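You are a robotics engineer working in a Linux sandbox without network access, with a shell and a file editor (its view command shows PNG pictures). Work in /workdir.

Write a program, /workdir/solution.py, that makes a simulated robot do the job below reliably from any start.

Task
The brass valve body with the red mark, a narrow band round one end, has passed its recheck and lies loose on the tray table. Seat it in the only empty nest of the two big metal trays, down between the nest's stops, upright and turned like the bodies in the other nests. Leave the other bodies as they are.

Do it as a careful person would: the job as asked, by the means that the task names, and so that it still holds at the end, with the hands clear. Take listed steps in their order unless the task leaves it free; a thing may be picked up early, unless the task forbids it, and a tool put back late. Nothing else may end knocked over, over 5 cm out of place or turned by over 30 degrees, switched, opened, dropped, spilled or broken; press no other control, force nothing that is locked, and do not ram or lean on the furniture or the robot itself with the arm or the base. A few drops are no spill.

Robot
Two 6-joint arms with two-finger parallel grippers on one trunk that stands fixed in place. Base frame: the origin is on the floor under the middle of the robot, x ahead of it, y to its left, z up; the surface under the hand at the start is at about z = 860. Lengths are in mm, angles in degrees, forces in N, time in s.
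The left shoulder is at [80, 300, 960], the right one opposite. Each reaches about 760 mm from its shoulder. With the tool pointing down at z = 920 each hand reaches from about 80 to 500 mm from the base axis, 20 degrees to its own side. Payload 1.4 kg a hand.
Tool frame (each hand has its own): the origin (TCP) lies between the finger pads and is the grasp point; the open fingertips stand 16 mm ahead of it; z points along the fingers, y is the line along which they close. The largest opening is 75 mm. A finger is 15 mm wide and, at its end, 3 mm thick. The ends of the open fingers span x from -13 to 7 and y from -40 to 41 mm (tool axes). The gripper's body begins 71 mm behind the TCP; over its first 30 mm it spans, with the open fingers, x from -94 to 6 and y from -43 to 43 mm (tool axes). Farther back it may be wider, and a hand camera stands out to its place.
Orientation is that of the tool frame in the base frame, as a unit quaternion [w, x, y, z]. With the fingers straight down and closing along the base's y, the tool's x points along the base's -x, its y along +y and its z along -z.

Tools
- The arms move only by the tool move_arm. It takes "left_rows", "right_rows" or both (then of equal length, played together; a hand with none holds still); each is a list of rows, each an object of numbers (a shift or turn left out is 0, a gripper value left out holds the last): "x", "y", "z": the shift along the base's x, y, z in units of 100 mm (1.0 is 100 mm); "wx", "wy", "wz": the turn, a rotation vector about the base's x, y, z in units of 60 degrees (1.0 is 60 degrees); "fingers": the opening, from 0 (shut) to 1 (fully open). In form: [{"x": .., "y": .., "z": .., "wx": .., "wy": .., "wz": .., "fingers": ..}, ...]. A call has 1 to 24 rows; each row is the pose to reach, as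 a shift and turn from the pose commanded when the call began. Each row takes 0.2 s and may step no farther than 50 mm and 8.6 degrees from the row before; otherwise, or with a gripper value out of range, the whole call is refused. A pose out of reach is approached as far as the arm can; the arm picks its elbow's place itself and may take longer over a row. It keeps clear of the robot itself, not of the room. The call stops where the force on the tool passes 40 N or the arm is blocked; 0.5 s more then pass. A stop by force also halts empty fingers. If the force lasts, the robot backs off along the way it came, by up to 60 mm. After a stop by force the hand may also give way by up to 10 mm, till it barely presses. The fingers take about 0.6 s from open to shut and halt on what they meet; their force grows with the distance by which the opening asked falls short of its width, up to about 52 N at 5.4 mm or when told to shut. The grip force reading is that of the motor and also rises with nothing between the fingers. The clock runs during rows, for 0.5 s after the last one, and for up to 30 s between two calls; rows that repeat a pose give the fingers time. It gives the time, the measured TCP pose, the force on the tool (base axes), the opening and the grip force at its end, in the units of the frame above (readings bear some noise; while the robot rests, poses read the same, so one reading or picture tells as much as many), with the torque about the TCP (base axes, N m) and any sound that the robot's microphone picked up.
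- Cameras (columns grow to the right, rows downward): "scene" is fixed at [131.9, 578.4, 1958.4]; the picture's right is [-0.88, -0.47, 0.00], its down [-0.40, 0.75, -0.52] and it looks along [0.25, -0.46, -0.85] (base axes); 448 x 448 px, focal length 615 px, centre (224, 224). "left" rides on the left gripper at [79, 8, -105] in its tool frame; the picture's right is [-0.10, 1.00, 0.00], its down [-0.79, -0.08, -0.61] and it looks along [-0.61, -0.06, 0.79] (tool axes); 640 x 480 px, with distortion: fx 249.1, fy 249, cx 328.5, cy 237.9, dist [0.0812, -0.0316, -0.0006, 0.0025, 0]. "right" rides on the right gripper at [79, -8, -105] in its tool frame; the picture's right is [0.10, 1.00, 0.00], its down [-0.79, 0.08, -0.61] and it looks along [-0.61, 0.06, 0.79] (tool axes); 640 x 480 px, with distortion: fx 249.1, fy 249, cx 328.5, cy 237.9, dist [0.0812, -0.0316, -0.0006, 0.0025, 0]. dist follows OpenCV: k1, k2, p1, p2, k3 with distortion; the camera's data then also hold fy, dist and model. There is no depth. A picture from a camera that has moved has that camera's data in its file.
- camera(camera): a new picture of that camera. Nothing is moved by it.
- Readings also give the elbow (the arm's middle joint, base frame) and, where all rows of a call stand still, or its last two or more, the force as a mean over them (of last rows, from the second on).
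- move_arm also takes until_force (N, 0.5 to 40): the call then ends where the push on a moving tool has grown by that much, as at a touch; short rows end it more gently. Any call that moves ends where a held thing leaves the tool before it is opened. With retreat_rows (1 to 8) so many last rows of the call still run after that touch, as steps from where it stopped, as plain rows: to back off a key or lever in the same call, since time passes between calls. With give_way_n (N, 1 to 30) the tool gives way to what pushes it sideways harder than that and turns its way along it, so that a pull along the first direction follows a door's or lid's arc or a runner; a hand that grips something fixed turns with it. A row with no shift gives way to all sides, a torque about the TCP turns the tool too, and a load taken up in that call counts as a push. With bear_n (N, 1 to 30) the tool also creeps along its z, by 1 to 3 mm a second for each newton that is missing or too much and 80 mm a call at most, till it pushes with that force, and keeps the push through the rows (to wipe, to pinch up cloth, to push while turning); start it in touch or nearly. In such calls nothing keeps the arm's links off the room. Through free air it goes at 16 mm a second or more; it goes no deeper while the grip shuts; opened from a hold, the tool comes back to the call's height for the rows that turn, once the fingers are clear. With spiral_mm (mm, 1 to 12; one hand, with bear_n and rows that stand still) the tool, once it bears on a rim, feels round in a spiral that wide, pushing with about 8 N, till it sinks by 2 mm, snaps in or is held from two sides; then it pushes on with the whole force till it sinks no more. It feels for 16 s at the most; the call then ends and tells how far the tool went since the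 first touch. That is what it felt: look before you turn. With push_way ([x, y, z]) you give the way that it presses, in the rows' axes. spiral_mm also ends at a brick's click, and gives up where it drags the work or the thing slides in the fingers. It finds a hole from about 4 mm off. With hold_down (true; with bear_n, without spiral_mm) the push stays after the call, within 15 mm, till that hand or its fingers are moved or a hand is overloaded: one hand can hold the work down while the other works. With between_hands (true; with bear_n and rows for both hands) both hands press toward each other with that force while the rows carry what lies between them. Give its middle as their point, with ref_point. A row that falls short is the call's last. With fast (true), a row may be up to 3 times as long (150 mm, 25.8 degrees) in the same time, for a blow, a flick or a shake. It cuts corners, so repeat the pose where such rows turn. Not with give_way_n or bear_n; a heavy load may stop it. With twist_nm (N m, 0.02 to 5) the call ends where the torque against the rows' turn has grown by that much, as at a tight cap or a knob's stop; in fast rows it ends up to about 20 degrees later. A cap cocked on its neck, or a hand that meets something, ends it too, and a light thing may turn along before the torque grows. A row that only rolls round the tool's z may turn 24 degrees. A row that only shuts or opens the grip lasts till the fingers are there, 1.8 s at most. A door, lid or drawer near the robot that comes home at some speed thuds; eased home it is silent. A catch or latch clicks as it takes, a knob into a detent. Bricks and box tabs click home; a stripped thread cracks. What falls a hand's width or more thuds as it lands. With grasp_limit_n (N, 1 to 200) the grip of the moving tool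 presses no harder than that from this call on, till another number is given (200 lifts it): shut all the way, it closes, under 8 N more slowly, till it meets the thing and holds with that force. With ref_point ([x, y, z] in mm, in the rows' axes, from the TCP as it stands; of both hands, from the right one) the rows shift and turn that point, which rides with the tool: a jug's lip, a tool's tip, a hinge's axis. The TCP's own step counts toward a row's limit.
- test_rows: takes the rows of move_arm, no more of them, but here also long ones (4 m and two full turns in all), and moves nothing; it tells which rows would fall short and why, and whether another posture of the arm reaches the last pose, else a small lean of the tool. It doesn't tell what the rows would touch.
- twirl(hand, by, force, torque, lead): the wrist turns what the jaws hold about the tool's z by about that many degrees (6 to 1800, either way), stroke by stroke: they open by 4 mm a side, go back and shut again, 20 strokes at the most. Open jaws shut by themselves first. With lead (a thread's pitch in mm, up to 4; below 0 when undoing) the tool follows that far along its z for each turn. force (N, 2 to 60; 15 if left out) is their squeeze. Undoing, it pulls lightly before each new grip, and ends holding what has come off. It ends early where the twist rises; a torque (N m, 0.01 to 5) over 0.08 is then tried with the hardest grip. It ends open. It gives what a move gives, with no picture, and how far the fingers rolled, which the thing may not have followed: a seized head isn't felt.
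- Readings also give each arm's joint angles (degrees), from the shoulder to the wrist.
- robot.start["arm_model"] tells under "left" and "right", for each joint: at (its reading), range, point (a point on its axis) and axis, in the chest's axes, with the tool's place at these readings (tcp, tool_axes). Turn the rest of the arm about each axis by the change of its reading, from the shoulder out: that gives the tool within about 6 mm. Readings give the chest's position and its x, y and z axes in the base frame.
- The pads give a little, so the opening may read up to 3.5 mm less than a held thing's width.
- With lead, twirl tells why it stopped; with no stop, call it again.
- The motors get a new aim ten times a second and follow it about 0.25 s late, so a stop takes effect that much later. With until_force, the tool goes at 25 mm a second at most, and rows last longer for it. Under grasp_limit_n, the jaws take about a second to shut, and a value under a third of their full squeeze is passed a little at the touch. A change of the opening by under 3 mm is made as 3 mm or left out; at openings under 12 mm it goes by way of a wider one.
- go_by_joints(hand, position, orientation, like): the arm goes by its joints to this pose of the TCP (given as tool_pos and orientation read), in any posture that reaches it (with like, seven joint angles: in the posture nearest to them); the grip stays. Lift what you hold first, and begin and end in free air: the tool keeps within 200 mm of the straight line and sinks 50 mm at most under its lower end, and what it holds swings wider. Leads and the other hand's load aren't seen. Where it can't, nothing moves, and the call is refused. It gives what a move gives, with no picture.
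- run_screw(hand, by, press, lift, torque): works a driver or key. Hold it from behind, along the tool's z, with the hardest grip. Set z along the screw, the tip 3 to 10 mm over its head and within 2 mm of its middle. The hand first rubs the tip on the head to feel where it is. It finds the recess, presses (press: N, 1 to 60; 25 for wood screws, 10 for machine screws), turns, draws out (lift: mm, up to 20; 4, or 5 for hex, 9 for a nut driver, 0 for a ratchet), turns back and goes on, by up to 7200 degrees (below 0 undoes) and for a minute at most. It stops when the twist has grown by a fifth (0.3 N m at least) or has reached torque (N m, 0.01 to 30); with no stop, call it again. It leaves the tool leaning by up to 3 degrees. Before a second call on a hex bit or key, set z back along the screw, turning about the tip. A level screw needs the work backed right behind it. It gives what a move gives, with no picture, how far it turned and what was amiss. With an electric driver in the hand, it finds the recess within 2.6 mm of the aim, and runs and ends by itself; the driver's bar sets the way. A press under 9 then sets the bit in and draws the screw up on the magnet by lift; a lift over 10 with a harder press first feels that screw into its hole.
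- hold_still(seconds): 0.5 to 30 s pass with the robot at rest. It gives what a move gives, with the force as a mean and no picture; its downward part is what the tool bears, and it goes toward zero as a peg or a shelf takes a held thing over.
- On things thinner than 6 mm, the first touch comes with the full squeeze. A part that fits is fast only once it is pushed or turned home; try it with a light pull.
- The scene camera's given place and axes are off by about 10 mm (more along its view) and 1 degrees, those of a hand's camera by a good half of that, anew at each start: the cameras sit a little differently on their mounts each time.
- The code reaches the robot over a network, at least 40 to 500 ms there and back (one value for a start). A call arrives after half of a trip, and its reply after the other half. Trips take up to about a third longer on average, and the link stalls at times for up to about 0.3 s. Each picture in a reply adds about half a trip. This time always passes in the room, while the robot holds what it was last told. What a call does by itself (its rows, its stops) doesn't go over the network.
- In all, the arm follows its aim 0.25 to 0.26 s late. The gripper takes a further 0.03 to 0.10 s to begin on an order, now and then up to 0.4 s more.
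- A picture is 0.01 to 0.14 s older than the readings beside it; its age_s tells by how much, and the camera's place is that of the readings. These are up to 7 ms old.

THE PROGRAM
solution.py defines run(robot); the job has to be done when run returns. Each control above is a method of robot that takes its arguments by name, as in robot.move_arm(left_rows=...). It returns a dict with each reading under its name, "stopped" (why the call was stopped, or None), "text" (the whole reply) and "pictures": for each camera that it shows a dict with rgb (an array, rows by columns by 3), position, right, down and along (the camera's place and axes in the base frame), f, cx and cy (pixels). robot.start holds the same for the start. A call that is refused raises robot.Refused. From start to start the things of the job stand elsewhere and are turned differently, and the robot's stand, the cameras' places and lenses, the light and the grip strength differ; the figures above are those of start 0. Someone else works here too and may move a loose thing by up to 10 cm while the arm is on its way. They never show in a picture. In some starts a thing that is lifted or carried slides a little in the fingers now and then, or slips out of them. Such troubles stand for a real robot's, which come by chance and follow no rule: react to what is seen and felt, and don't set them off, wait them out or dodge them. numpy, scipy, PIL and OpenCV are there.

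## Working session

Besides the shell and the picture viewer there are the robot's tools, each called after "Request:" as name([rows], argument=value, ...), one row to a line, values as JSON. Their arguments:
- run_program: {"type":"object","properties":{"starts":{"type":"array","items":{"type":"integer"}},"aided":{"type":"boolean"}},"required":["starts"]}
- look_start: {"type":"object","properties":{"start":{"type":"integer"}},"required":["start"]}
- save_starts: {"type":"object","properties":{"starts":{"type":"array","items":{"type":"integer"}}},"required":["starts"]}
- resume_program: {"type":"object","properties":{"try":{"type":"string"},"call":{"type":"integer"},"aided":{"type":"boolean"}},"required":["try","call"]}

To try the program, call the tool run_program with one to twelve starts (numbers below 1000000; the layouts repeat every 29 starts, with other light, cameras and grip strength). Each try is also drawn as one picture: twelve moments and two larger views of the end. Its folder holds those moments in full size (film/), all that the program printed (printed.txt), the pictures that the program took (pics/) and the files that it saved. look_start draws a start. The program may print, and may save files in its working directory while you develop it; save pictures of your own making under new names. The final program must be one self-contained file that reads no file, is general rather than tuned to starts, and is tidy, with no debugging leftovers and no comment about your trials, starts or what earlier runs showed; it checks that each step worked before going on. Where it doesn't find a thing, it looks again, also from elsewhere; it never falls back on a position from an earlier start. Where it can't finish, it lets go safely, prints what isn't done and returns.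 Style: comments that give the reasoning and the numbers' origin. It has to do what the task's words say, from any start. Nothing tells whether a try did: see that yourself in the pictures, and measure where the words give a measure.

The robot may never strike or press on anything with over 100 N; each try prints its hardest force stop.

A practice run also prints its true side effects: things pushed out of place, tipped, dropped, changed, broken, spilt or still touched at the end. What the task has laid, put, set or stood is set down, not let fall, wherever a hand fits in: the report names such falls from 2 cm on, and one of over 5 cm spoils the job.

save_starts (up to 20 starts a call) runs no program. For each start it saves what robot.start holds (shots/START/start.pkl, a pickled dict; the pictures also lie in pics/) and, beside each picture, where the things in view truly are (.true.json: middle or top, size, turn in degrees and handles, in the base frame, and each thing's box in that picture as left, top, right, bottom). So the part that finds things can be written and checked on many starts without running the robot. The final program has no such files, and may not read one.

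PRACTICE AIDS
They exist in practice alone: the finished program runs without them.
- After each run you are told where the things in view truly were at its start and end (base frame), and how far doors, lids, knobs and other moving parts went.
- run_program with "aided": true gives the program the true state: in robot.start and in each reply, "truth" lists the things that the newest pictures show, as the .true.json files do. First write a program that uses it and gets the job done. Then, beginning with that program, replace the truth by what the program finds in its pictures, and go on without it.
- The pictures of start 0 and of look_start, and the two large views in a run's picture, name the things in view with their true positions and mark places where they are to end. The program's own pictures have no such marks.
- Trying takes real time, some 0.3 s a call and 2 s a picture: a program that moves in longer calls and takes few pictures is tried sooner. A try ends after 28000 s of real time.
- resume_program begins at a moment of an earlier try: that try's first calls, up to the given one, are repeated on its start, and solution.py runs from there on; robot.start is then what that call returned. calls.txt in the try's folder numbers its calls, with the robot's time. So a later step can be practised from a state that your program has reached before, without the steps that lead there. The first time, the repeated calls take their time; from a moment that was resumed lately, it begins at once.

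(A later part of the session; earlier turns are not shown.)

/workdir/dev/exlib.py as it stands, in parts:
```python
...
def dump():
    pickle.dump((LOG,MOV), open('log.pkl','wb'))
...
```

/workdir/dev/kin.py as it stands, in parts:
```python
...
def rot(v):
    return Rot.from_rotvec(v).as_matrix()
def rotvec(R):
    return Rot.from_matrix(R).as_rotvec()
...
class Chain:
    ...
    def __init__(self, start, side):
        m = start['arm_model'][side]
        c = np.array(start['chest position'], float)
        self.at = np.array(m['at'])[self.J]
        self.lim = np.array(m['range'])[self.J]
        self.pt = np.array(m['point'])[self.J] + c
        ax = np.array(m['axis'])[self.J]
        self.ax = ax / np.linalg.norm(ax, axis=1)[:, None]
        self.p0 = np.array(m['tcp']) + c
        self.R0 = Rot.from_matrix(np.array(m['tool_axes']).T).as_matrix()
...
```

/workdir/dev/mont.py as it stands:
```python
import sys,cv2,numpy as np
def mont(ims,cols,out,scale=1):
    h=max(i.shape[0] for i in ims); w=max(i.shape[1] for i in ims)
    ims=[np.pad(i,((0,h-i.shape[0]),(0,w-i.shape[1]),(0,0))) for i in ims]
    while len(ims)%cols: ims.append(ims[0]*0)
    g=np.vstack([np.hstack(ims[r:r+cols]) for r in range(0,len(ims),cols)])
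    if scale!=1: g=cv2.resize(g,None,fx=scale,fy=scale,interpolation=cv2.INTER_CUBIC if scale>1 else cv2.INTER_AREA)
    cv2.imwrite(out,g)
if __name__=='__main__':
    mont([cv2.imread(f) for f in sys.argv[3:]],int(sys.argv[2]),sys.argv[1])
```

View /workdir/dev/a.png

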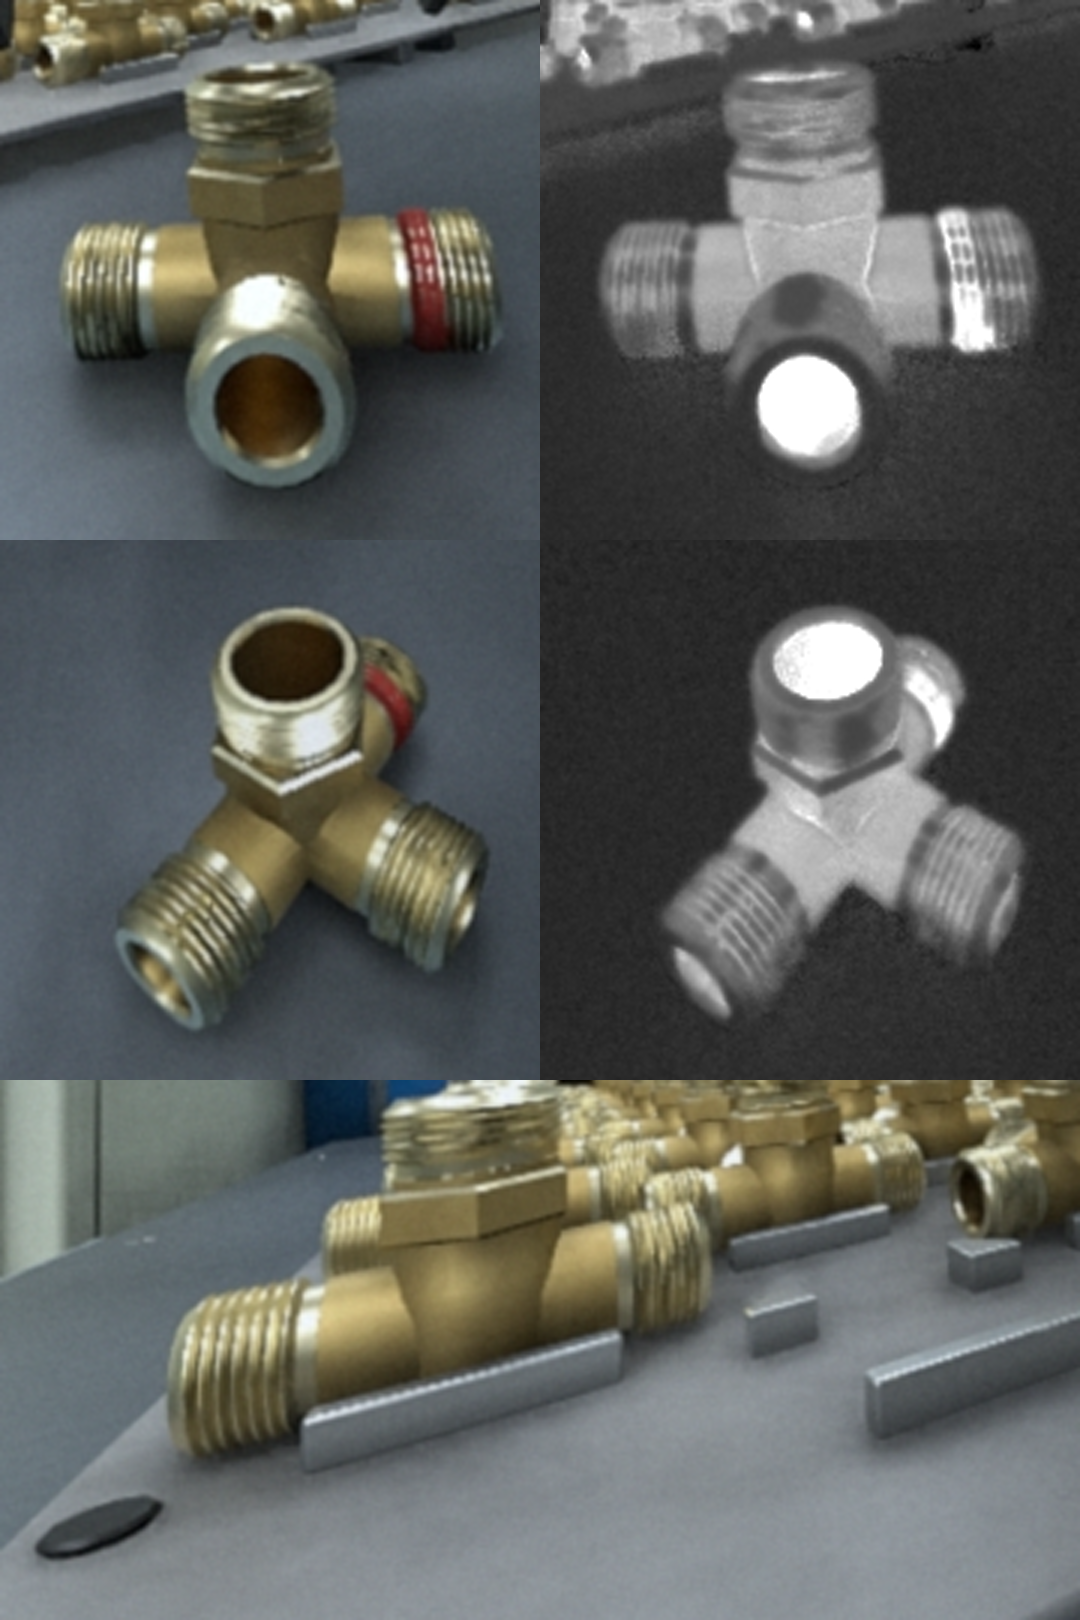

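```bash
cd /workdir; cat > dev/vis.py <<'EOF'
import cv2, numpy as np
from scipy.ndimage import map_coordinates, gaussian_filter1d
from kin import *

def pose(R, p):
    T = np.eye(4); T[:3, :3] = R; T[:3, 3] = p; return T
def apply(T, X):
    return X @ T[:3, :3].T + T[:3, 3]
def step(T, d):
    return T @ pose(rot(d[3:]), d[:3])
def diff(A, B):
    D = np.linalg.inv(A) @ B
    return np.r_[D[:3, 3], rotvec(D[:3, :3])]
def flat(x, y, z, yaw):
    return pose(rot([0, 0, np.radians(yaw)]), [x, y, z])
inv = np.linalg.inv

class View:
    def __init__(self, pic):
        self.rgb = np.asarray(pic['rgb'])
        self.h, self.w = self.rgb.shape[:2]
        R = Rot.from_matrix(np.array([pic['right'], pic['down'], pic['along']]).T).as_matrix()
        self.T = pose(R, pic['position'])
        self.f = np.array([pic['f'], pic.get('fy', pic['f'])]); self.c = np.array([pic['cx'], pic['cy']]) - PIX
        self.dist = np.array(pic.get('dist', np.zeros(5)), float)
        f = cv2.GaussianBlur(self.rgb.astype(np.float32), (0, 0), 0.6)
        self.lum = np.log(f.mean(2) + 10)
        ch = np.log((f[..., 0] + 8) / (f[..., 2] + 8))
        self.rawch = ch
        ok = (f.mean(2) > 50) & (f.max(2) < 245)
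        hist, e = np.histogram(ch[ok], 100, (-0.5, 0.5))
        self.grey = e[np.argmax(gaussian_filter1d(hist.astype(float), 2))] + 0.005
        self.chroma = ch - self.grey
        self.warm = (f[..., 0] + 8 - np.exp(self.grey) * (f[..., 2] + 8))
        self.red = np.log((f[..., 0] + 8) / (f[..., 1] + 8))
        self.fl = f
    def project(self, X):
        z = np.maximum(X[..., 2], 1e-3)
        x, y = np.clip(X[..., 0] / z, -1.5, 1.5), np.clip(X[..., 1] / z, -1.5, 1.5)
        k1, k2, p1, p2, k3 = self.dist
        r2 = np.minimum(x * x + y * y, 3.0)
        g = 1 + r2 * (k1 + r2 * (k2 + r2 * k3))
        u = np.stack([x * g + 2 * p1 * x * y + p2 * (r2 + 2 * x * x), y * g + p1 * (r2 + 2 * y * y) + 2 * p2 * x * y], -1)
        return u * self.f + self.c
    def rays(self, uv):
        t = (uv - self.c) / self.f
        X = np.concatenate([t, np.ones(t.shape[:-1] + (1,))], -1)
        for _ in range(8):
            X[..., :2] += (uv - self.project(X)) / self.f
        return X
    def inside(self, uv, m=3):
        return (uv[..., 0] > m) & (uv[..., 0] < self.w - 1 - m) & (uv[..., 1] > m) & (uv[..., 1] < self.h - 1 - m)
    def at(self, img, uv):
        return map_coordinates(img, [uv[..., 1], uv[..., 0]], order=1, mode='nearest')
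PIX = 0.5

NONE, THREAD, CAST, BORE, BAND, FACE, STEEL = 0, 1, 2, 3, 4, 5, 6

class Round:
    """A frustum from s0 to s1 along axis d through o."""
    def __init__(self, o, d, s0, s1, r0, r1, kind, bore=0.0):
        self.o, self.d = np.array(o, float), np.array(d, float)
        self.s, self.r, self.kind, self.bore = (s0, s1), (r0, r1), kind, bore
        self.u = np.cross(self.d, [0.6, 0.8, 0.0] if abs(d[2]) > 0.5 else [0, 0, 1.0]); self.v = np.cross(self.d, self.u)
    def cast(self, c, D):
        (s0, s1), (r0, r1) = self.s, self.r
        k = (r1 - r0) / (s1 - s0)
        c = c - self.o
        cs, Ds = c @ self.d, D @ self.d
        cp, Dp = c - cs * self.d, D - Ds[:, None] * self.d
        rc = r0 + k * (cs - s0)
        a = (Dp * Dp).sum(1) - (k * Ds) ** 2
        b = Dp @ cp - k * Ds * rc
        disc = b * b - a * (cp @ cp - rc * rc)
        with np.errstate(all='ignore'):
            t = (-b - np.sqrt(disc)) / a
            s = cs + t * Ds
            t = np.where((s >= s0) & (s <= s1) & (t > 0), t, np.inf)
            kind = np.full(len(D), self.kind)
            for se, re, facing in ((s0, r0, cs < s0), (s1, r1, cs > s1)):
                if facing:
                    te = (se - cs) / Ds
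                    rr = np.linalg.norm(cp + te[:, None] * Dp, axis=1)
                    hit = (rr <= re) & (te > 0) & (te < t)
                    t = np.where(hit, te, t)
                    if se == s1 and self.bore:
                        kind = np.where(hit, np.where(rr < self.bore, BORE, FACE), kind)
        return t, kind
    def edges(self, c, gap):
        P, Tn = [], []
        rings = list(zip(self.s, self.r)) + ([(self.s[1], self.bore)] if self.bore else [])
        n = int(66 / gap)
        a = np.arange(n) * 2 * np.pi / n
        out = np.outer(np.cos(a), self.u) + np.outer(np.sin(a), self.v)
        for s, r in rings:
            P.append(self.o + s * self.d + r * out); Tn.append(np.cross(self.d, out))
        if self.r[0] == self.r[1]:
            cp = c - self.o; cp = cp - (cp @ self.d) * self.d
            L = np.linalg.norm(cp); e = cp / L; cosv = min(self.r[0] / L, 1.0)
            m = max(1, int(round(getattr(self,'len0',self.s[1] - self.s[0]) / gap)))
            s = self.s[0] + (np.arange(m) + 0.5) / m * (self.s[1] - self.s[0])
            for sg in (-1, 1):
                P.append(self.o + np.outer(s, self.d) + self.r[0] * (cosv * e + sg * np.sqrt(1 - cosv ** 2) * np.cross(self.d, e)))
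                Tn.append(np.tile(self.d, (m, 1)))
        return np.vstack(P), np.vstack(Tn)

class Prism:
    """An upright convex prism; corners run anticlockwise."""
    def __init__(self, corners, z0, z1, kind, counts=None):
        self.xy, self.z, self.kind = np.array(corners, float), (z0, z1), kind
        e = np.roll(self.xy, -1, 0) - self.xy
        n = np.c_[e[:, 1], -e[:, 0], np.zeros(len(e))] / np.linalg.norm(e, axis=1)[:, None]
        self.n = np.vstack([n, [0, 0, 1], [0, 0, -1]])
        self.off = np.r_[(n[:, :2] * self.xy).sum(1), z1, -z0]
        self.counts = counts
    def cast(self, c, D):
        den = D @ self.n.T
        with np.errstate(all='ignore'):
            t = (self.off - self.n @ c) / den
        enter = np.where(den < 0, t, -np.inf); leave = np.where(den >= 0, t, np.inf).min(1)
        t = enter.max(1)
        kind = self.kind + (enter.argmax(1) if self.kind >= STEEL else 0)
        return np.where((t < leave) & (t > 0), t, np.inf), kind + np.zeros(len(D), int)
    def edges(self, c, gap):
        lo, hi = (np.c_[self.xy, np.full(len(self.xy), z)] for z in self.z)
        P, Tn = [], []
        for i,(a, b) in enumerate([*zip(lo, np.roll(lo, -1, 0)), *zip(hi, np.roll(hi, -1, 0)), *zip(lo, hi)]):
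            L = np.linalg.norm(b - a); m = max(1, int(round((self.counts[i] if self.counts else L) / gap)))
            P.append(a + np.outer((np.arange(m) + 0.5) / m, b - a)); Tn.append(np.tile((b - a) / L, (m, 1)))
        return np.vstack(P), np.vstack(Tn)

BP = dict(H=10.5, rc=9.5, sn=22.0, st=24.0, rt=10.3, se=36.5, re=9.0, rb=6.3, Lb=36.0, b0=24.5, b1=29.5, rband=10.7,
          rv=12.2, hz0=27.0, hz1=35.0, hr=15.4, rn=11.8, tz0=38.0, tz1=49.5, rtop=13.1, rte=11.8, rtb=9.6, top=51.0, L=38.0)
def body_parts(p=BP, band=True):
    g = type('P', (), p)
    parts = []
    o = (0, 0, g.H)
    for d, L in (((1, 0, 0), g.L), ((-1, 0, 0), g.L), ((0, -1, 0), g.Lb)):
        k = L - g.L
        parts += [Round(o, d, 0, g.sn + k, g.rc, g.rc, CAST), Round(o, d, g.sn + k, g.st + k, g.rc, g.rc, THREAD),
                  Round(o, d, g.st + k, g.se + k, g.rt, g.rt, THREAD), Round(o, d, g.se + k, L, g.rt, g.re, THREAD, g.rb)]
    a = np.radians(30 + 60 * np.arange(6)); z = (0, 0, 1); O = (0, 0, 0)
    parts += [Round(O, z, 3, g.hz0, g.rv, g.rv, CAST), Prism(g.hr * np.c_[np.cos(a), np.sin(a)], g.hz0, g.hz1, CAST, [15]*12+[8]*6),
              Round(O, z, g.hz1, g.tz0, g.rn, g.rn, THREAD), Round(O, z, g.tz0, g.tz1, g.rtop, g.rtop, THREAD),
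              Round(O, z, g.tz1, g.top, g.rtop, g.rte, THREAD, g.rtb)]
    if band: parts.append(Round(o, (1, 0, 0), g.b0, g.b1, g.rband, g.rband, BAND))
    return parts

def cast(things, D):
    """things: [(parts, pose in the camera, centre, radius)]"""
    depth, kind = np.full(len(D), np.inf), np.zeros(len(D), int)
    U = D / np.linalg.norm(D, axis=1)[:, None]
    for parts, T, *rad in things:
        C = apply(T, np.array([0, 0, 20.0]))
        idx = np.nonzero(C @ C - (U @ C) ** 2 < (rad[0] if rad else 48) ** 2)[0]
        if not len(idx): continue
        c, Dl = inv(T)[:3, 3], D[idx] @ T[:3, :3]
        for part in parts:
            t, k = part.cast(c, Dl)
            near = t < depth[idx]
            depth[idx[near]], kind[idx[near]] = t[near], k[near]
    return depth, kind

def all_edges(parts, T, gap):
    c = inv(T)[:3, 3]
    e = [p.edges(c, gap) for p in parts]
    return np.vstack([a for a, b in e]), np.vstack([b for a, b in e])

def outline(view, parts, T, things, gap):
    X, Tn = all_edges(parts, T, gap)
    Xc = apply(T, X)
    uv = view.project(Xc)
    t = view.project(apply(T, X + 0.1 * Tn)) - uv
    n = np.c_[t[:, 1], -t[:, 0]] / (np.linalg.norm(t, axis=1)[:, None] + 1e-9)
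    idx = np.nonzero(view.inside(uv, 5) & (Xc[:, 2] > 15))[0]
    uv, n, z = uv[idx], n[idx], Xc[idx, 2]
    d, k = cast(things, view.rays(np.vstack([uv - 0.05 * n, uv + 0.05 * n])))
    d, k = d.reshape(2, -1), k.reshape(2, -1)
    ok = (k[0] != k[1]) & (np.abs(d.min(0) - z) < 1.2)
    return idx[ok], X[idx[ok]], uv[ok], n[ok], k[:, ok]
EOF
cat > dev/calbody.py <<'EOF'
import pickle,sys
sys.path.insert(0,'dev')
from vis import *
from mont import mont
from scipy.optimize import minimize, least_squares
np.set_printoptions(precision=2,suppress=True,linewidth=150)
LEVEL=np.array([0,0.3,0.7,1.3,1.3,0.15]+[0]*20)
def measure(v,uv,n,k,R):
    s=np.arange(-R-1,R+1.01,0.5)
    t=np.c_[-n[:,1],n[:,0]]
    pts=uv[:,None,None]+s[None,:,None,None]*n[:,None,None]+np.array([-1,0,1])[None,None,:,None]*t[:,None,None]
    sign=np.sign(LEVEL[k[1]]-LEVEL[k[0]])
    g=lambda im:(lambda p:p[:,2:]-p[:,:-2])(v.at(im,pts).mean(2))
    gc=g(v.warm)*sign[:,None]/60
    bore=(k==BORE).any(0); band=(k==BAND).any(0)
    gc[bore]=(-g(v.fl.mean(2))*sign[:,None]/100)[bore]
    gc[band]=(g(v.fl[...,0]-v.fl[...,1])*sign[:,None]/60)[band]
    s=s[1:-1]
    sc=gc*np.exp(-0.5*(s/R)**2)
    peak=np.zeros_like(sc,bool); peak[:,1:-1]=(gc[:,1:-1]>gc[:,:-2])&(gc[:,1:-1]>=gc[:,2:])
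    j=np.clip(np.where(peak,sc,-1).argmax(1),1,len(s)-2); i=np.arange(len(j))
    a,b,c=gc[i,j-1],gc[i,j],gc[i,j+1]
    off=s[j]+0.25*np.clip((a-c)/(a-2*b+c-1e-9),-1,1)
    w=np.clip(b/0.15,0,1)*peak[i,j]*(b>0.03)
    w[((k==FACE).any(0)&((k==THREAD)|(k==NONE)).any(0))]=0
    return off,w
def coarse(v,T0):
    parts=body_parts()
    X=np.vstack([all_edges([p],T0,4)[0] for p in parts])
    m=(v.chroma>0.13).astype(np.uint8)
    m=cv2.morphologyEx(m,cv2.MORPH_OPEN,np.ones((3,3),np.uint8))
    uv=v.project(apply(T0,X)); 
    uv=uv.round().astype(int); lo=uv.min(0)-12; hi=uv.max(0)+12
    g=np.stack(np.meshgrid(np.arange(lo[0],hi[0]),np.arange(lo[1],hi[1])),-1).astype(float)
    d,k=cast([(parts,T0)],v.rays(g.reshape(-1,2))); tm=(k>0).reshape(g.shape[:2]).astype(np.float32)*2-1
    P=200; mm=np.pad(m.astype(np.float32)*2-1,P)
    r=cv2.matchTemplate(mm[lo[1]+P-60:hi[1]+P+60,lo[0]+P-60:hi[0]+P+60],tm,cv2.TM_CCORR)
    dy,dx=np.array(np.unravel_index(r.argmax(),r.shape))-60
    C=apply(T0,np.array([0,0,20.])); a=v.rays(v.project(C)+[dx,dy])*C[2]
    T=T0.copy(); T[:3,3]+=a-C; return T
def fit(v,T,parts,Rs=(8,6,4,3,2,2)):
    for R in Rs:
        idx,X,uv,n,k=outline(v,parts,T,[(parts,T)],1.5)
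        off,w=measure(v,uv,n,k,R)
        J=np.stack([((v.project(apply(step(T,e*1e-3),X))-uv)*n).sum(1)/1e-3 for e in np.eye(6)],1)
        d=np.zeros(6)
        for it in range(5):
            ww=w/(1+((off-J@d)/(R/4))**2)
            d=np.linalg.solve((J.T*ww)@J+np.diag([.1]*3+[500]*3),(J.T*ww)@off)
        T=step(T,d)
    return T,(idx,X,uv,n,k,off,w)
def draw(v,uv,n,off,w,s=4,size=None):
    c=((uv.min(0)+uv.max(0))/2); h=size or 85
    M=np.array([[-s,0,s*(c[0]+h)],[0,-s,s*(c[1]+h)]],float)
    im=cv2.warpAffine(np.ascontiguousarray(v.rgb[...,::-1]),M,(int(2*h*s),)*2,flags=cv2.INTER_CUBIC)
    for p,q,ww in zip(uv,uv+n*off[:,None],w):
        p=M@np.r_[p,1]; cv2.circle(im,tuple(p.round().astype(int)),1,(0,255,0) if ww>0 else (255,0,255),-1)
    return im
if __name__=='__main__':
    data=[]
    for f,sel in (('runs/006_start4/log.pkl',None),('runs/006_start2/log.pkl',None)):
        LOG,MOV=pickle.load(open(f,'rb'))
        for i,(t,r) in enumerate(LOG):
            if t!='body': continue
            b=[a for a in r['truth'] if a['name'].startswith('red')]
            if not b: continue
            b=b[0]; v=View(r['pictures'][r['side']])
            Tw=flat(*b['centre'][:2],860,b['yaw'])@pose(np.eye(3),[0,10.3,0])
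            T=inv(v.T)@Tw
            if not v.inside(v.project(apply(T,np.array([0,0,20.]))),40): continue
            T=coarse(v,T); T,o=fit(v,T,body_parts())
            e=inv(v.T@T@inv(Tw))
            print(f[5:15],i,r['side'],np.degrees(rotvec(e[:3,:3])),apply(v.T@T,np.array([0,0,43.]))-apply(Tw,np.array([0,0,43.])),np.median(abs(o[5][o[6]>0])).round(2))
            data.append([v,T,Tw,r['side']])
    p=dict(BP); names=[k for k in p if k not in('L','top')]
    import vis
    _edges=Round.edges
    for it in range(8):
        parts=body_parts(p); A=np.zeros((len(names),)*2); B=np.zeros(len(names))
        for dat in data:
            v=dat[0]; T,(idx,X,uv,n,k,off,w)=fit(v,dat[1],parts,(3,2,2)); dat[1]=T
            idx,X,uv,n,k=outline(v,parts,T,[(parts,T)],1.5); off,w=measure(v,uv,n,k,2.5)
            if np.median(abs(off[w>0]))>0.8: continue
            J=np.stack([((v.project(apply(step(T,e*1e-3),X))-uv)*n).sum(1)/1e-3 for e in np.eye(6)],1)
            K=[]
            for nm in names:
                q=dict(p); q[nm]+=1e-3; pp=body_parts(q)
                for a,b in zip(pp,parts):
                    if isinstance(a,Round): a.len0=b.s[1]-b.s[0]
                K.append(((v.project(apply(T,all_edges(pp,T,1.5)[0][idx]))-uv)*n).sum(1)/1e-3)
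            K=np.array(K).T; ww=w/(1+(off/0.6)**2)
            JJ=np.linalg.inv((J.T*ww)@J); KJ=(K.T*ww)@J
            A+=(K.T*ww)@K-KJ@JJ@KJ.T; B+=(K.T*ww)@off-KJ@JJ@((J.T*ww)@off)
        d=np.linalg.solve(A+np.eye(len(names))*20,B)
        for nm,x in zip(names,d): p[nm]+=x*1.3
    print({k:round(float(x),2) for k,x in p.items()})
    ims=[]; parts=body_parts(p)
    for v,T,Tw,s in data[1:14:2]+data[-2:]:
        T,(idx,X,uv,n,k,off,w)=fit(v,T,parts,(2,2)); ims.append(draw(v,uv,n,off,w,3.3,82))
    mont(ims,3,'dev/a.png')
EOF
time python3 dev/calbody.py
```

```text
006_start4 1 left [2.97 2.82 1.45] [ -0.91 -10.66   9.23] 0.61
006_start4 2 left [3.55 0.06 1.48] [ -8.51 -11.79  12.51] 0.78
006_start4 3 left [ 2.92  4.2  -0.72] [-2.59 -7.44 15.75] 0.52
006_start4 4 left [5.54 2.68 0.16] [ 0.35 -7.81  8.91] 0.5
006_start4 5 left [ 5.25  1.8  -1.87] [ 0.41 -5.53 11.94] 0.74
006_start4 6 left [ 2.4   3.59 -1.12] [ 2.01 -1.58 15.43] 0.67
006_start4 7 left [ 4.97  1.21 -2.24] [ 1.53 -7.55 11.67] 0.58
006_start4 19 right [-2.91 -2.54 -2.54] [-3.23 -5.06 -6.09] 0.74
006_start4 20 right [-2.09 -5.27 -1.65] [  1.08  -6.16 -11.88] 0.6
006_start4 21 right [-0.51 -6.86 -1.4 ] [  4.56  -3.73 -11.34] 0.82
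006_start4 22 right [-3.22 -3.59 -2.4 ] [ -4.45 -10.35   1.7 ] 0.61
006_start4 23 right [-5.73 -5.69 -4.03] [-1.53 -9.02 -2.65] 0.56
006_start4 24 right [-6.39 -4.58 -2.8 ] [-1.56 -6.23  0.78] 0.53
006_start4 25 right [-3.18 -2.45 -1.93] [-5.66 -5.29 -5.5 ] 0.32
006_start2 2 left [ 4.88  2.71 -1.38] [ -6.82 -11.33  -9.2 ] 0.52
006_start2 17 right [-1.27 -1.56 -1.48] [ 12.31   0.15 -10.87] 0.5
006_start2 18 right [5.97 0.78 7.02] [  1.5  -14.48   2.05] 0.69
006_start2 19 right [-3.83 -1.85 -3.94] [ 15.28   7.97 -10.77] 0.7
006_start2 20 right [-2.94 -2.   -1.74] [ 8.38  2.75 -7.35] 0.64
006_start2 22 right [-3.99 -1.12 -2.07] [ 4.56  5.59 -6.33] 0.55
006_start2 23 right [ 1.48 -1.94  1.37] [ 0.07 -1.65  2.9 ] 0.43
006_start2 24 right [-0.27 -2.28  0.07] [-2.44  2.18 -3.58] 0.58
{'H': 11.55, 'rc': 10.67, 'sn': 21.59, 'st': 25.18, 'rt': 11.39, 'se': 36.5, 're': 10.26, 'rb': 7.01, 'Lb': 38.12, 'b0': 25.3, 'b1': 29.04, 'rband': 11.87, 'rv': 12.61, 'hz0': 27.55, 'hz1': 35.22, 'hr': 16.01, 'rn': 11.86, 'tz0': 39.72, 'tz1': 49.26, 'rtop': 14.16, 'rte': 11.8, 'rtb': 10.26, 'top': 51.0, 'L': 38.0}
real	0m36.450s
user	0m37.018s
sys	0m0.587s
```

View /workdir/dev/a.png

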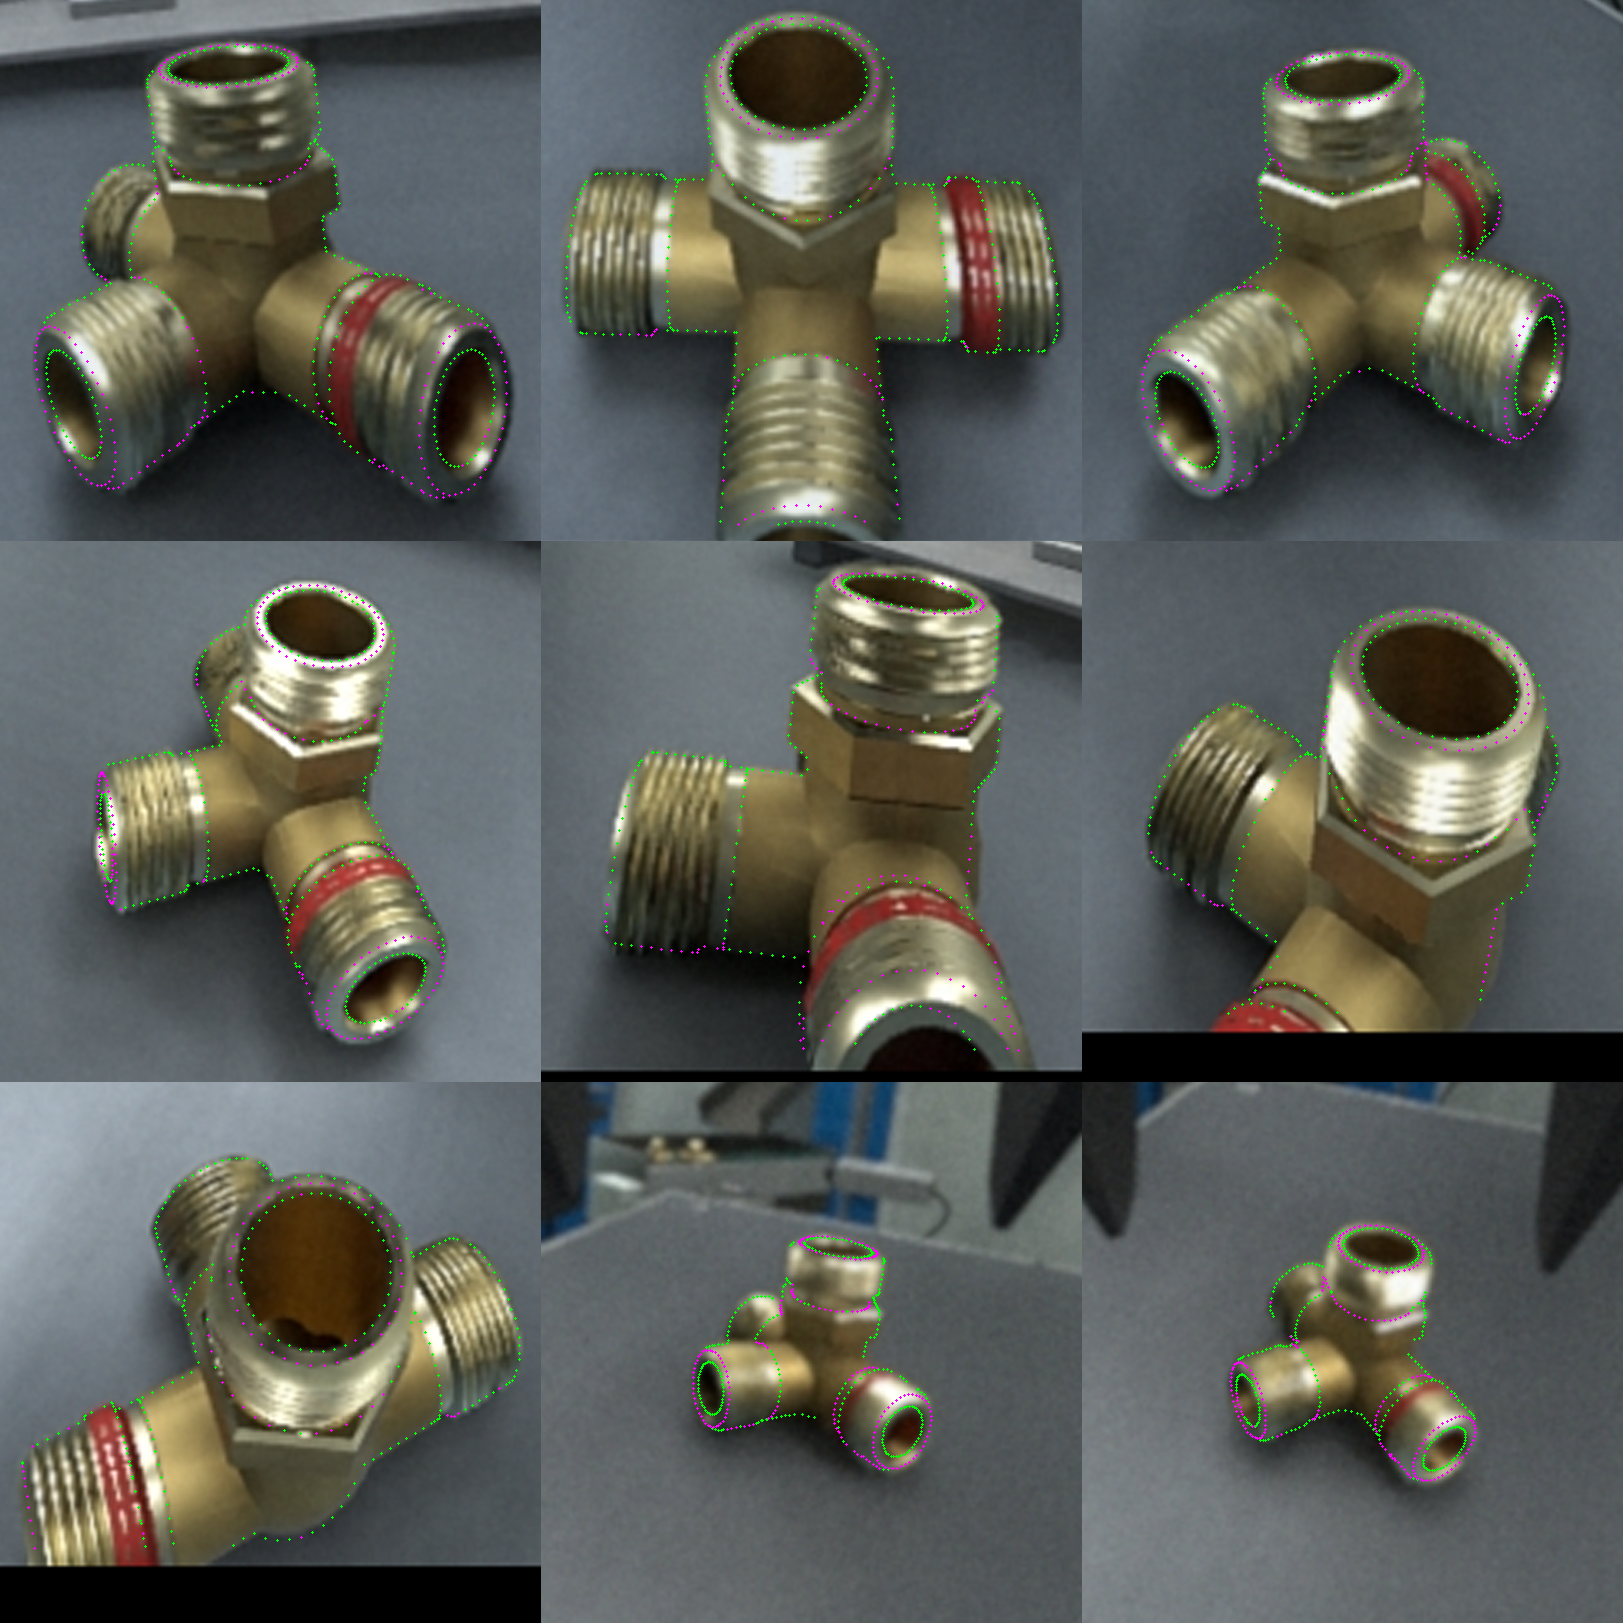

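```bash
cd /workdir; python3 - <<'EOF'
import re
s=open('dev/vis.py').read()
a=s.index('BP = dict('); b=s.index('def body_parts')
s=s[:a]+"BP = {'H': 11.3, 'rc': 10.5, 'sn': 21.4, 'st': 25.0, 'rt': 11.25, 'se': 36.3, 're': 10.0, 'rb': 6.9, 'Lb': 38.0, 'b0': 25.0, 'b1': 28.8, 'rband': 11.7, 'rv': 12.5, 'hz0': 27.3, 'hz1': 34.9, 'hr': 15.8, 'rn': 11.8, 'tz0': 39.3, 'tz1': 48.8, 'rtop': 14.0, 'rte': 11.8, 'rtb': 10.15, 'top': 50.6, 'L': 38.0}\n"+s[b:]
open('dev/vis.py','w').write(s)
EOF
cat > dev/caltray.py <<'EOF'
from calbody import *
PL=body_parts(band=False)
def sites(): return [(i,j) for j in range(0,7) for i in range(-4,2) if (i+j)%2==0 and (i,j)!=(0,0)]
def site_T(i,j): return flat(70*i,-44.55*j,0,0)
def fingermask(v):
    m=np.zeros((480,640),np.uint8)
    cv2.fillPoly(m,[np.array([[245,195],[275,195],[275,330],[375,330],[375,195],[405,195],[560,340],[560,480],[100,480],[100,340]])],1)
    return m>0
def coarse_tray(v,T,poses):
    fm=fingermask(v)
    brass=np.clip((v.chroma-0.08)/0.15,0,1)*2-1; brass[fm]=0
    for blur,span in ((4,1),(2,0.3)):
        g=np.stack(np.meshgrid(np.arange(4,640,7),np.arange(4,480,7)),-1).reshape(-1,2).astype(float)
        D=v.rays(g); d,k=cast([(PL,T@P) for P in poses],D)
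        Ti=inv(T); Dl=D@Ti[:3,:3].T; tp=-Ti[2,3]/Dl[:,2]
        d=np.where(k>0,d,tp); X=Ti[:3,3]+Dl*d[:,None]
        ok=(d>0)&(abs(X[:,0]+50)<230)&(X[:,1]>np.where(k>0,-200,-90))&(X[:,1]<110)&(X[:,0]>-280)
        X=X[ok]; lab=np.where(k[ok]>0,1.,-1.)
        B=cv2.GaussianBlur(brass,(0,0),blur)
        def score(ds):
            Rm=Rot.from_rotvec(ds[:,3:]).as_matrix()
            Y=apply(T,np.einsum('kij,nj->kni',Rm,X)+ds[:,None,:3]); uv=v.project(Y)
            ins=v.inside(uv,0); u=np.clip(uv.round().astype(int),0,[639,479])
            return (B[u[...,1],u[...,0]]*ins*lab).mean(1)
        rng=np.random.default_rng(0); mu=np.zeros(6); C=np.diag((np.array([12,12,12,.05,.05,.05])*span)**2)
        for it in range(10):
            ds=rng.multivariate_normal(mu,C,300); sc=score(ds); e=ds[np.argsort(-sc)[:30]]
            C=0.6*np.cov(e.T)+0.4*C*0.7; mu=e.mean(0)
        T=step(T,mu)
    return T,sc.max()
def fit_tray(v,T,poses,Rs=(6,4,3,2),PL=PL,full=False):
    fm=fingermask(v)
    for R in Rs:
        things=[(PL,T@P) for P in poses]; o=[]
        for P in poses:
            if np.linalg.norm((T@P)[:3,3])>290: continue
            idx,X,uv,n,k=outline(v,PL,T@P,things,2)
            ok=~fm[uv[:,1].astype(int),uv[:,0].astype(int)]&(apply(P,X)[:,2]>0)
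            o.append((apply(P,X)[ok],uv[ok],n[ok],k[:,ok].T))
        X,uv,n,k=[np.concatenate(a) for a in zip(*o)]; k=k.T
        off,w=measure(v,uv,n,k,R)
        J=np.stack([((v.project(apply(step(T,e*1e-3),X))-uv)*n).sum(1)/1e-3 for e in np.eye(6)],1)
        d=np.zeros(6)
        for it in range(5):
            ww=w/(1+((off-J@d)/(R/4))**2)
            d=np.linalg.solve((J.T*ww)@J+np.diag([.1]*3+[500]*3),(J.T*ww)@off)
        T=step(T,d)
    return T,(uv,n,off,w)
def rectify(v,T,z,x0,x1,y0,y1,s):
    g=np.stack(np.meshgrid(np.arange(x0,x1,1/s),np.arange(y0,y1,1/s)),-1)
    uv=v.project(apply(T,np.dstack([g,np.full(g.shape[:2],z)]))).astype(np.float32)
    im=cv2.remap(np.ascontiguousarray(v.rgb[...,::-1]),uv[...,0],uv[...,1],cv2.INTER_CUBIC)
    for x in range(int(np.ceil(x0/10))*10,x1,10):
        for y in range(int(np.ceil(y0/10))*10,y1,10): cv2.circle(im,(int((x-x0)*s),int((y-y0)*s)),3 if x==0 or y==0 else 1,(0,0,255),-1)
    return im
if __name__=='__main__':
    out=[]; ims=[]
    for f in ('runs/006_start4/log.pkl','runs/006_start2/log.pkl'):
        LOG,MOV=pickle.load(open(f,'rb'))
        allb={tuple(a['centre']):a['yaw'] for t,r in LOG for a in r['truth'] if a['name']=='brass valve body'}
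        Tn=flat(641-7.8,11,880,90)
        poses=[]
        for i,j in sites():
            P=site_T(i,j); c=apply(Tn@P,np.array([0,-12.5,25]))
            for b,yaw in allb.items():
                if np.linalg.norm(c-b)<5: P=P@flat(0,0,0,yaw-90)
            poses.append(P)
        for i,(t,r) in enumerate(LOG):
            if t!='nest': continue
            v=View(r['pictures'][r['side']]); T=inv(v.T)@Tn
            T,sc=coarse_tray(v,T,poses); T1=T; T,o=fit_tray(v,T,poses)
            e=inv(v.T@T@inv(Tn))
            print(f[5:15],i,r['side'],round(sc,2),np.degrees(rotvec(e[:3,:3])),(v.T@T)[:3,3]-Tn[:3,3],np.median(abs(o[2][o[3]>0])).round(2),diff(T1,T)[:3])
            out.append((v,T,poses,r['side'],f,i,Tn))
    pickle.dump(out,open('dev/trayviews.pkl','wb'))
EOF
sed -i 's/^import pickle,sys$/import pickle,sys/' dev/calbody.py; time python3 dev/caltray.py
```

```text
006_start4 8 left 0.82 [1.87 0.67 1.34] [ 4.37 -7.16 15.01] 0.24 [ -2.97 -16.85  -4.51]
006_start4 9 left 0.95 [1.79 2.44 1.13] [ 1.25 -4.4  14.99] 0.47 [1.1  0.13 0.95]
006_start4 10 left 0.96 [1.62 2.63 1.13] [ 0.47 -2.47 16.87] 0.51 [0.53 1.71 2.47]
006_start4 11 left 0.95 [1.48 2.51 1.04] [-1.19 -1.56 16.79] 0.57 [ 0.28  1.11 -0.68]
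006_start4 12 left 0.7 [ 3.52 14.61  1.21] [14.75 -7.81 -9.47] 0.94 [-5.53 -7.71 -7.96]
006_start4 13 left 0.8 [3.17 4.38 1.32] [-0.63 -5.57 12.81] 0.61 [ 1.03  5.78 20.67]
006_start4 14 left 0.79 [2.38 4.25 0.96] [-0.2  -5.23 10.86] 0.73 [-1.51  7.63 18.71]
006_start4 15 left 0.96 [1.68 2.38 1.05] [ 0.   -3.22 17.05] 0.53 [1.52 0.2  1.66]
006_start4 16 left 0.67 [-2.42 13.59 -7.04] [ 18.7  -19.98 -12.57] 0.63 [ 0.97 -5.33 -0.75]
006_start4 17 left 0.68 [15.    2.18 -8.36] [  6.06  -5.44 -47.61] nan [-0.  0.  0.]
006_start4 18 left 0.95 [1.72 1.52 1.68] [ 2.19 -8.77 15.54] 0.31 [0.75 0.38 1.02]
006_start4 26 right 0.93 [-0.81 -3.68 -3.65] [ -7.48   0.84 -13.11] 0.5 [-5.05  0.75 -2.21]
006_start4 27 right 0.95 [-0.38 -9.08 -3.97] [-2.94 -4.01 -6.72] 0.59 [-2.61  4.02  2.95]
006_start4 28 right 0.91 [ 4.65 -7.04 -0.31] [ 2.89 -1.03 -5.42] 0.91 [-1.97 -0.04 -0.96]
006_start4 29 right 0.91 [ 4.78 -3.95  7.51] [ 10.73  12.32 -12.49] 0.9 [0.87 0.63 0.91]
006_start4 30 right 0.83 [ 0.8  -3.59 -2.94] [ -1.53  -5.07 -19.14] 0.33 [-2.15  5.56 13.76]
006_start4 31 right 0.73 [-0.51 -2.11 -4.4 ] [  5.26  -7.39 -19.61] 0.79 [-2.25  8.69 16.58]
006_start4 32 right 0.82 [ 2.52  5.93 -1.57] [ 27.68   1.27 -51.  ] nan [ 0. -0.  0.]
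006_start4 33 right 0.9 [ 5.91 -6.54  2.01] [ 2.98  4.05 -6.41] 0.94 [-0.41 -1.22  0.5 ]
numpy/_core/fromnumeric.py:3860: RuntimeWarning: Mean of empty slice.
  return _methods._mean(a, axis=axis, dtype=dtype,
numpy/_core/_methods.py:144: RuntimeWarning: invalid value encountered in scalar divide
  ret = ret.dtype.type(ret / rcount)
Traceback (most recent call last):
  File "/workdir/dev/caltray.py", line 71, in <module>
    T,sc=coarse_tray(v,T,poses); T1=T; T,o=fit_tray(v,T,poses)
                                           ~~~~~~~~^^^^^^^^^^^
  File "/workdir/dev/caltray.py", line 40, in fit_tray
    X,uv,n,k=[np.concatenate(a) for a in zip(*o)]; k=k.T
    ^^^^^^^^
ValueError: not enough values to unpack (expected 4, got 0)

real	0m43.450s
user	0m39.315s
sys	0m4.011s
```

```bash
cd /workdir; python3 - <<'EOF'
s=open('dev/caltray.py').read()
s=s.replace("def coarse_tray(v,T,poses):","def coarse_tray(v,T,poses,sp=1):").replace("((4,1),(2,0.3))","((4,sp),(2,0.3*sp))")
s=s.replace("X=X[ok]; lab=np.where(k[ok]>0,1.,-1.)","""ok&=~fm[g[:,1].astype(int),g[:,0].astype(int)]
        km=(k>0).reshape(len(np.arange(4,480,7)),-1).astype(np.uint8); ok&=(cv2.dilate(km,np.ones((5,5)))!=cv2.erode(km,np.ones((5,5)))).ravel()
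        X=X[ok]; lab=np.where(k[ok]>0,1.,-1.)""")
s=s.replace("*ins*lab).mean(1)","*ins*lab).mean(1)-0.004*((ds/np.array([10,10,10,.05,.05,.05]))**2).sum(1)")
s=s.replace("range(10):","range(14):")
s=s.replace("""            v=View(r['pictures'][r['side']]); T=inv(v.T)@Tn
            T,sc=coarse_tray(v,T,poses); T1=T; T,o=fit_tray(v,T,poses)
""","""            v=View(r['pictures'][r['side']]); T=inv(v.T)@E.get((f,r['side']),np.eye(4))@Tn
            try:
                T,sc=coarse_tray(v,T,poses,0.5 if (f,r['side']) in E else 1); T1=T; T,o=fit_tray(v,T,poses,(6,4,4,3,2,2))
            except Exception as ex: print(i,ex); continue
            E.setdefault((f,r['side']),v.T@T@inv(Tn))
""").replace("out=[]; ims=[]","out=[]; ims=[]; E={}")
s=s.replace("np.median(abs(o[2][o[3]>0])).round(2),diff(T1,T)[:3])","np.median(abs(o[2][o[3]>0])).round(2),((o[3]>0)&(abs(o[2])<0.7)).mean().round(2))")
open('dev/caltray.py','w').write(s)
EOF
time python3 dev/caltray.py 2>&1 | grep -v Warn
```

```text
006_start4 8 left 0.77 [1.85 0.64 1.34] [ 4.39 -7.17 15.01] 0.22 0.73
006_start4 9 left 0.9 [1.79 2.41 1.14] [ 1.24 -4.38 15.  ] 0.48 0.47
006_start4 10 left 0.91 [1.62 2.64 1.13] [ 0.46 -2.47 16.87] 0.49 0.41
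006_start4 11 left 0.87 [1.48 2.47 1.06] [-1.19 -1.54 16.81] 0.56 0.39
006_start4 12 left 0.75 [2.01 3.05 0.86] [-1.13 -5.21 17.29] 0.38 0.55
006_start4 13 left 0.87 [2.24 2.96 0.92] [-2.25 -5.11 16.33] 0.38 0.56
006_start4 14 left 0.88 [1.9  2.95 0.55] [-2.73 -5.13 15.62] 0.4 0.54
006_start4 15 left 0.9 [1.68 2.36 1.05] [ 0.   -3.22 17.06] 0.52 0.42
006_start4 16 left 0.88 [2.14 2.97 1.77] [-2.69 -5.04 18.59] 0.45 0.47
006_start4 17 left 0.78 [1.67 3.21 1.46] [-4.11 -3.14 21.31] 0.44 0.52
006_start4 18 left 0.9 [1.72 1.53 1.69] [ 2.14 -8.76 15.55] 0.32 0.72
006_start4 26 right 0.89 [-0.89 -3.53 -3.74] [ -7.71   0.83 -12.9 ] 0.29 0.58
006_start4 27 right 0.89 [-0.93 -3.59 -4.68] [ -1.38  -4.26 -11.65] 0.47 0.48
006_start4 28 right 0.92 [ 0.04 -2.86 -4.11] [ 0.34 -7.24 -9.87] 0.46 0.44
006_start4 29 right 0.86 [ 0.14 -2.94 -4.37] [  1.79  -7.21 -10.12] 0.56 0.37
006_start4 30 right 0.84 [ 0.8  -3.59 -2.94] [ -1.53  -5.07 -19.15] 0.33 0.66
006_start4 31 right 0.77 [ 0.7  -3.22 -3.76] [  3.84  -7.6  -16.52] 0.4 0.57
006_start4 32 right 0.85 [ 1.6  -2.41 -3.38] [ 10.62  -7.76 -13.71] 0.31 0.65
006_start4 33 right 0.93 [ 0.15 -2.98 -4.03] [ -0.07  -5.68 -11.22] 0.44 0.46
006_start4 34 right 0.78 [ 0.16 -3.56 -3.32] [ 7.47 -3.07 -7.92] 0.25 0.71
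006_start4 35 right 0.84 [-0.26 -2.04 -3.8 ] [-0.39 -4.99 -6.7 ] 0.32 0.55
006_start4 36 right 0.9 [-0.18 -3.33 -3.51] [ -5.8    2.72 -14.72] 0.29 0.59
006_start2 6 left 0.8 [ 4.27 -1.91 -2.89] [-3.71 -6.89  3.31] 0.3 0.62
006_start2 7 left 0.88 [ 5.06  0.09 -1.62] [-5.98 -9.61  6.69] 0.43 0.47
006_start2 8 left 0.88 [ 5.26 -0.   -1.05] [-5.69 -9.32  7.49] 0.46 0.46
006_start2 9 left 0.84 [ 5.2  -0.02 -1.05] [-6.   -6.1   7.51] 0.53 0.33
006_start2 10 left 0.75 [ 5.48  0.83 -1.67] [-1.33  0.61  9.2 ] 0.34 0.54
006_start2 11 left 0.81 [ 5.81  0.27 -1.2 ] [-3.01 -0.15  3.88] 0.4 0.56
006_start2 12 left 0.83 [ 5.63 -0.02 -0.61] [-3.54 -2.86 -1.29] 0.45 0.54
006_start2 13 left 0.87 [ 5.32 -0.09 -1.2 ] [-6.09 -9.28  7.41] 0.46 0.45
006_start2 14 left 0.84 [ 5.56 -0.33 -0.05] [-3.76 -8.26 16.15] 0.47 0.44
006_start2 15 left 0.81 [ 5.25  0.09 -0.86] [-0.28 -5.47 23.58] 0.38 0.51
006_start2 16 left 0.81 [ 4.87 -1.14 -1.44] [ -4.31 -10.21   7.38] 0.26 0.66
006_start2 25 right 0.86 [ 0.56 -2.99 -0.15] [ 4.29 -3.04 -9.61] 0.49 0.43
006_start2 26 right 0.87 [ 0.59 -2.73 -0.26] [10.1  -5.34 -9.63] 0.62 0.39
006_start2 27 right 0.9 [ 0.67 -2.5   0.13] [ 9.39 -5.16 -6.78] 0.57 0.35
006_start2 28 right 0.84 [ 0.7  -2.62  0.12] [11.34 -3.95 -7.58] 0.55 0.3
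006_start2 29 right 0.72 [ 1.22 -2.41  0.73] [  5.09   2.56 -18.25] 0.44 0.53
006_start2 30 right 0.8 [ 0.7  -2.17 -0.23] [  3.9    1.58 -16.91] 0.49 0.46
006_start2 31 right 0.84 [ 1.03 -2.67 -0.12] [  4.56   2.79 -15.87] 0.43 0.52
006_start2 32 right 0.91 [ 0.73 -2.45  0.21] [10.03 -4.65 -8.06] 0.55 0.37
006_start2 33 right 0.85 [ 0.59 -4.97 -0.3 ] [ 17.84  -7.02 -19.93] 0.26 0.59
006_start2 34 right 0.81 [ 0.91 -2.88  0.49] [  9.41  -8.08 -18.74] 0.48 0.46
006_start2 35 right 0.87 [ 0.78 -4.45  0.95] [  8.73  -3.12 -11.92] 0.52 0.37
real	0m42.071s
user	0m37.516s
sys	0m4.695s
```

```bash
cd /workdir; cat > dev/t4.py <<'EOF'
from caltray import *
out=pickle.load(open('dev/trayviews.pkl','rb'))
sel=[o for o in out if (o[4][14],o[5]) in (('4',13),('4',14),('4',30),('4',17),('2',11),('2',12))]
ims=[rectify(o[0],o[1],8,-40,40,-40,30,7) for o in sel]
mont(ims,3,'dev/a.png')
ims=[]
for o in out:
    if (o[4][14],o[5]) in (('4',9),('2',26)):
        T,(uv,n,off,w)=fit_tray(o[0],o[1],o[2],(2,))
        im=cv2.resize(o[0].rgb[:240,:,::-1],None,fx=2.6,fy=2.6,interpolation=cv2.INTER_CUBIC)
        for p,ww in zip(uv,w): cv2.circle(im,tuple(((p+.5)*2.6-.5).round().astype(int)),1,(0,255,0) if ww>0 else (255,0,255),-1)
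        ims.append(im[::-1,::-1])
mont(ims,1,'dev/b.png')
EOF
python3 dev/t4.py
```

```text
(no output)
```

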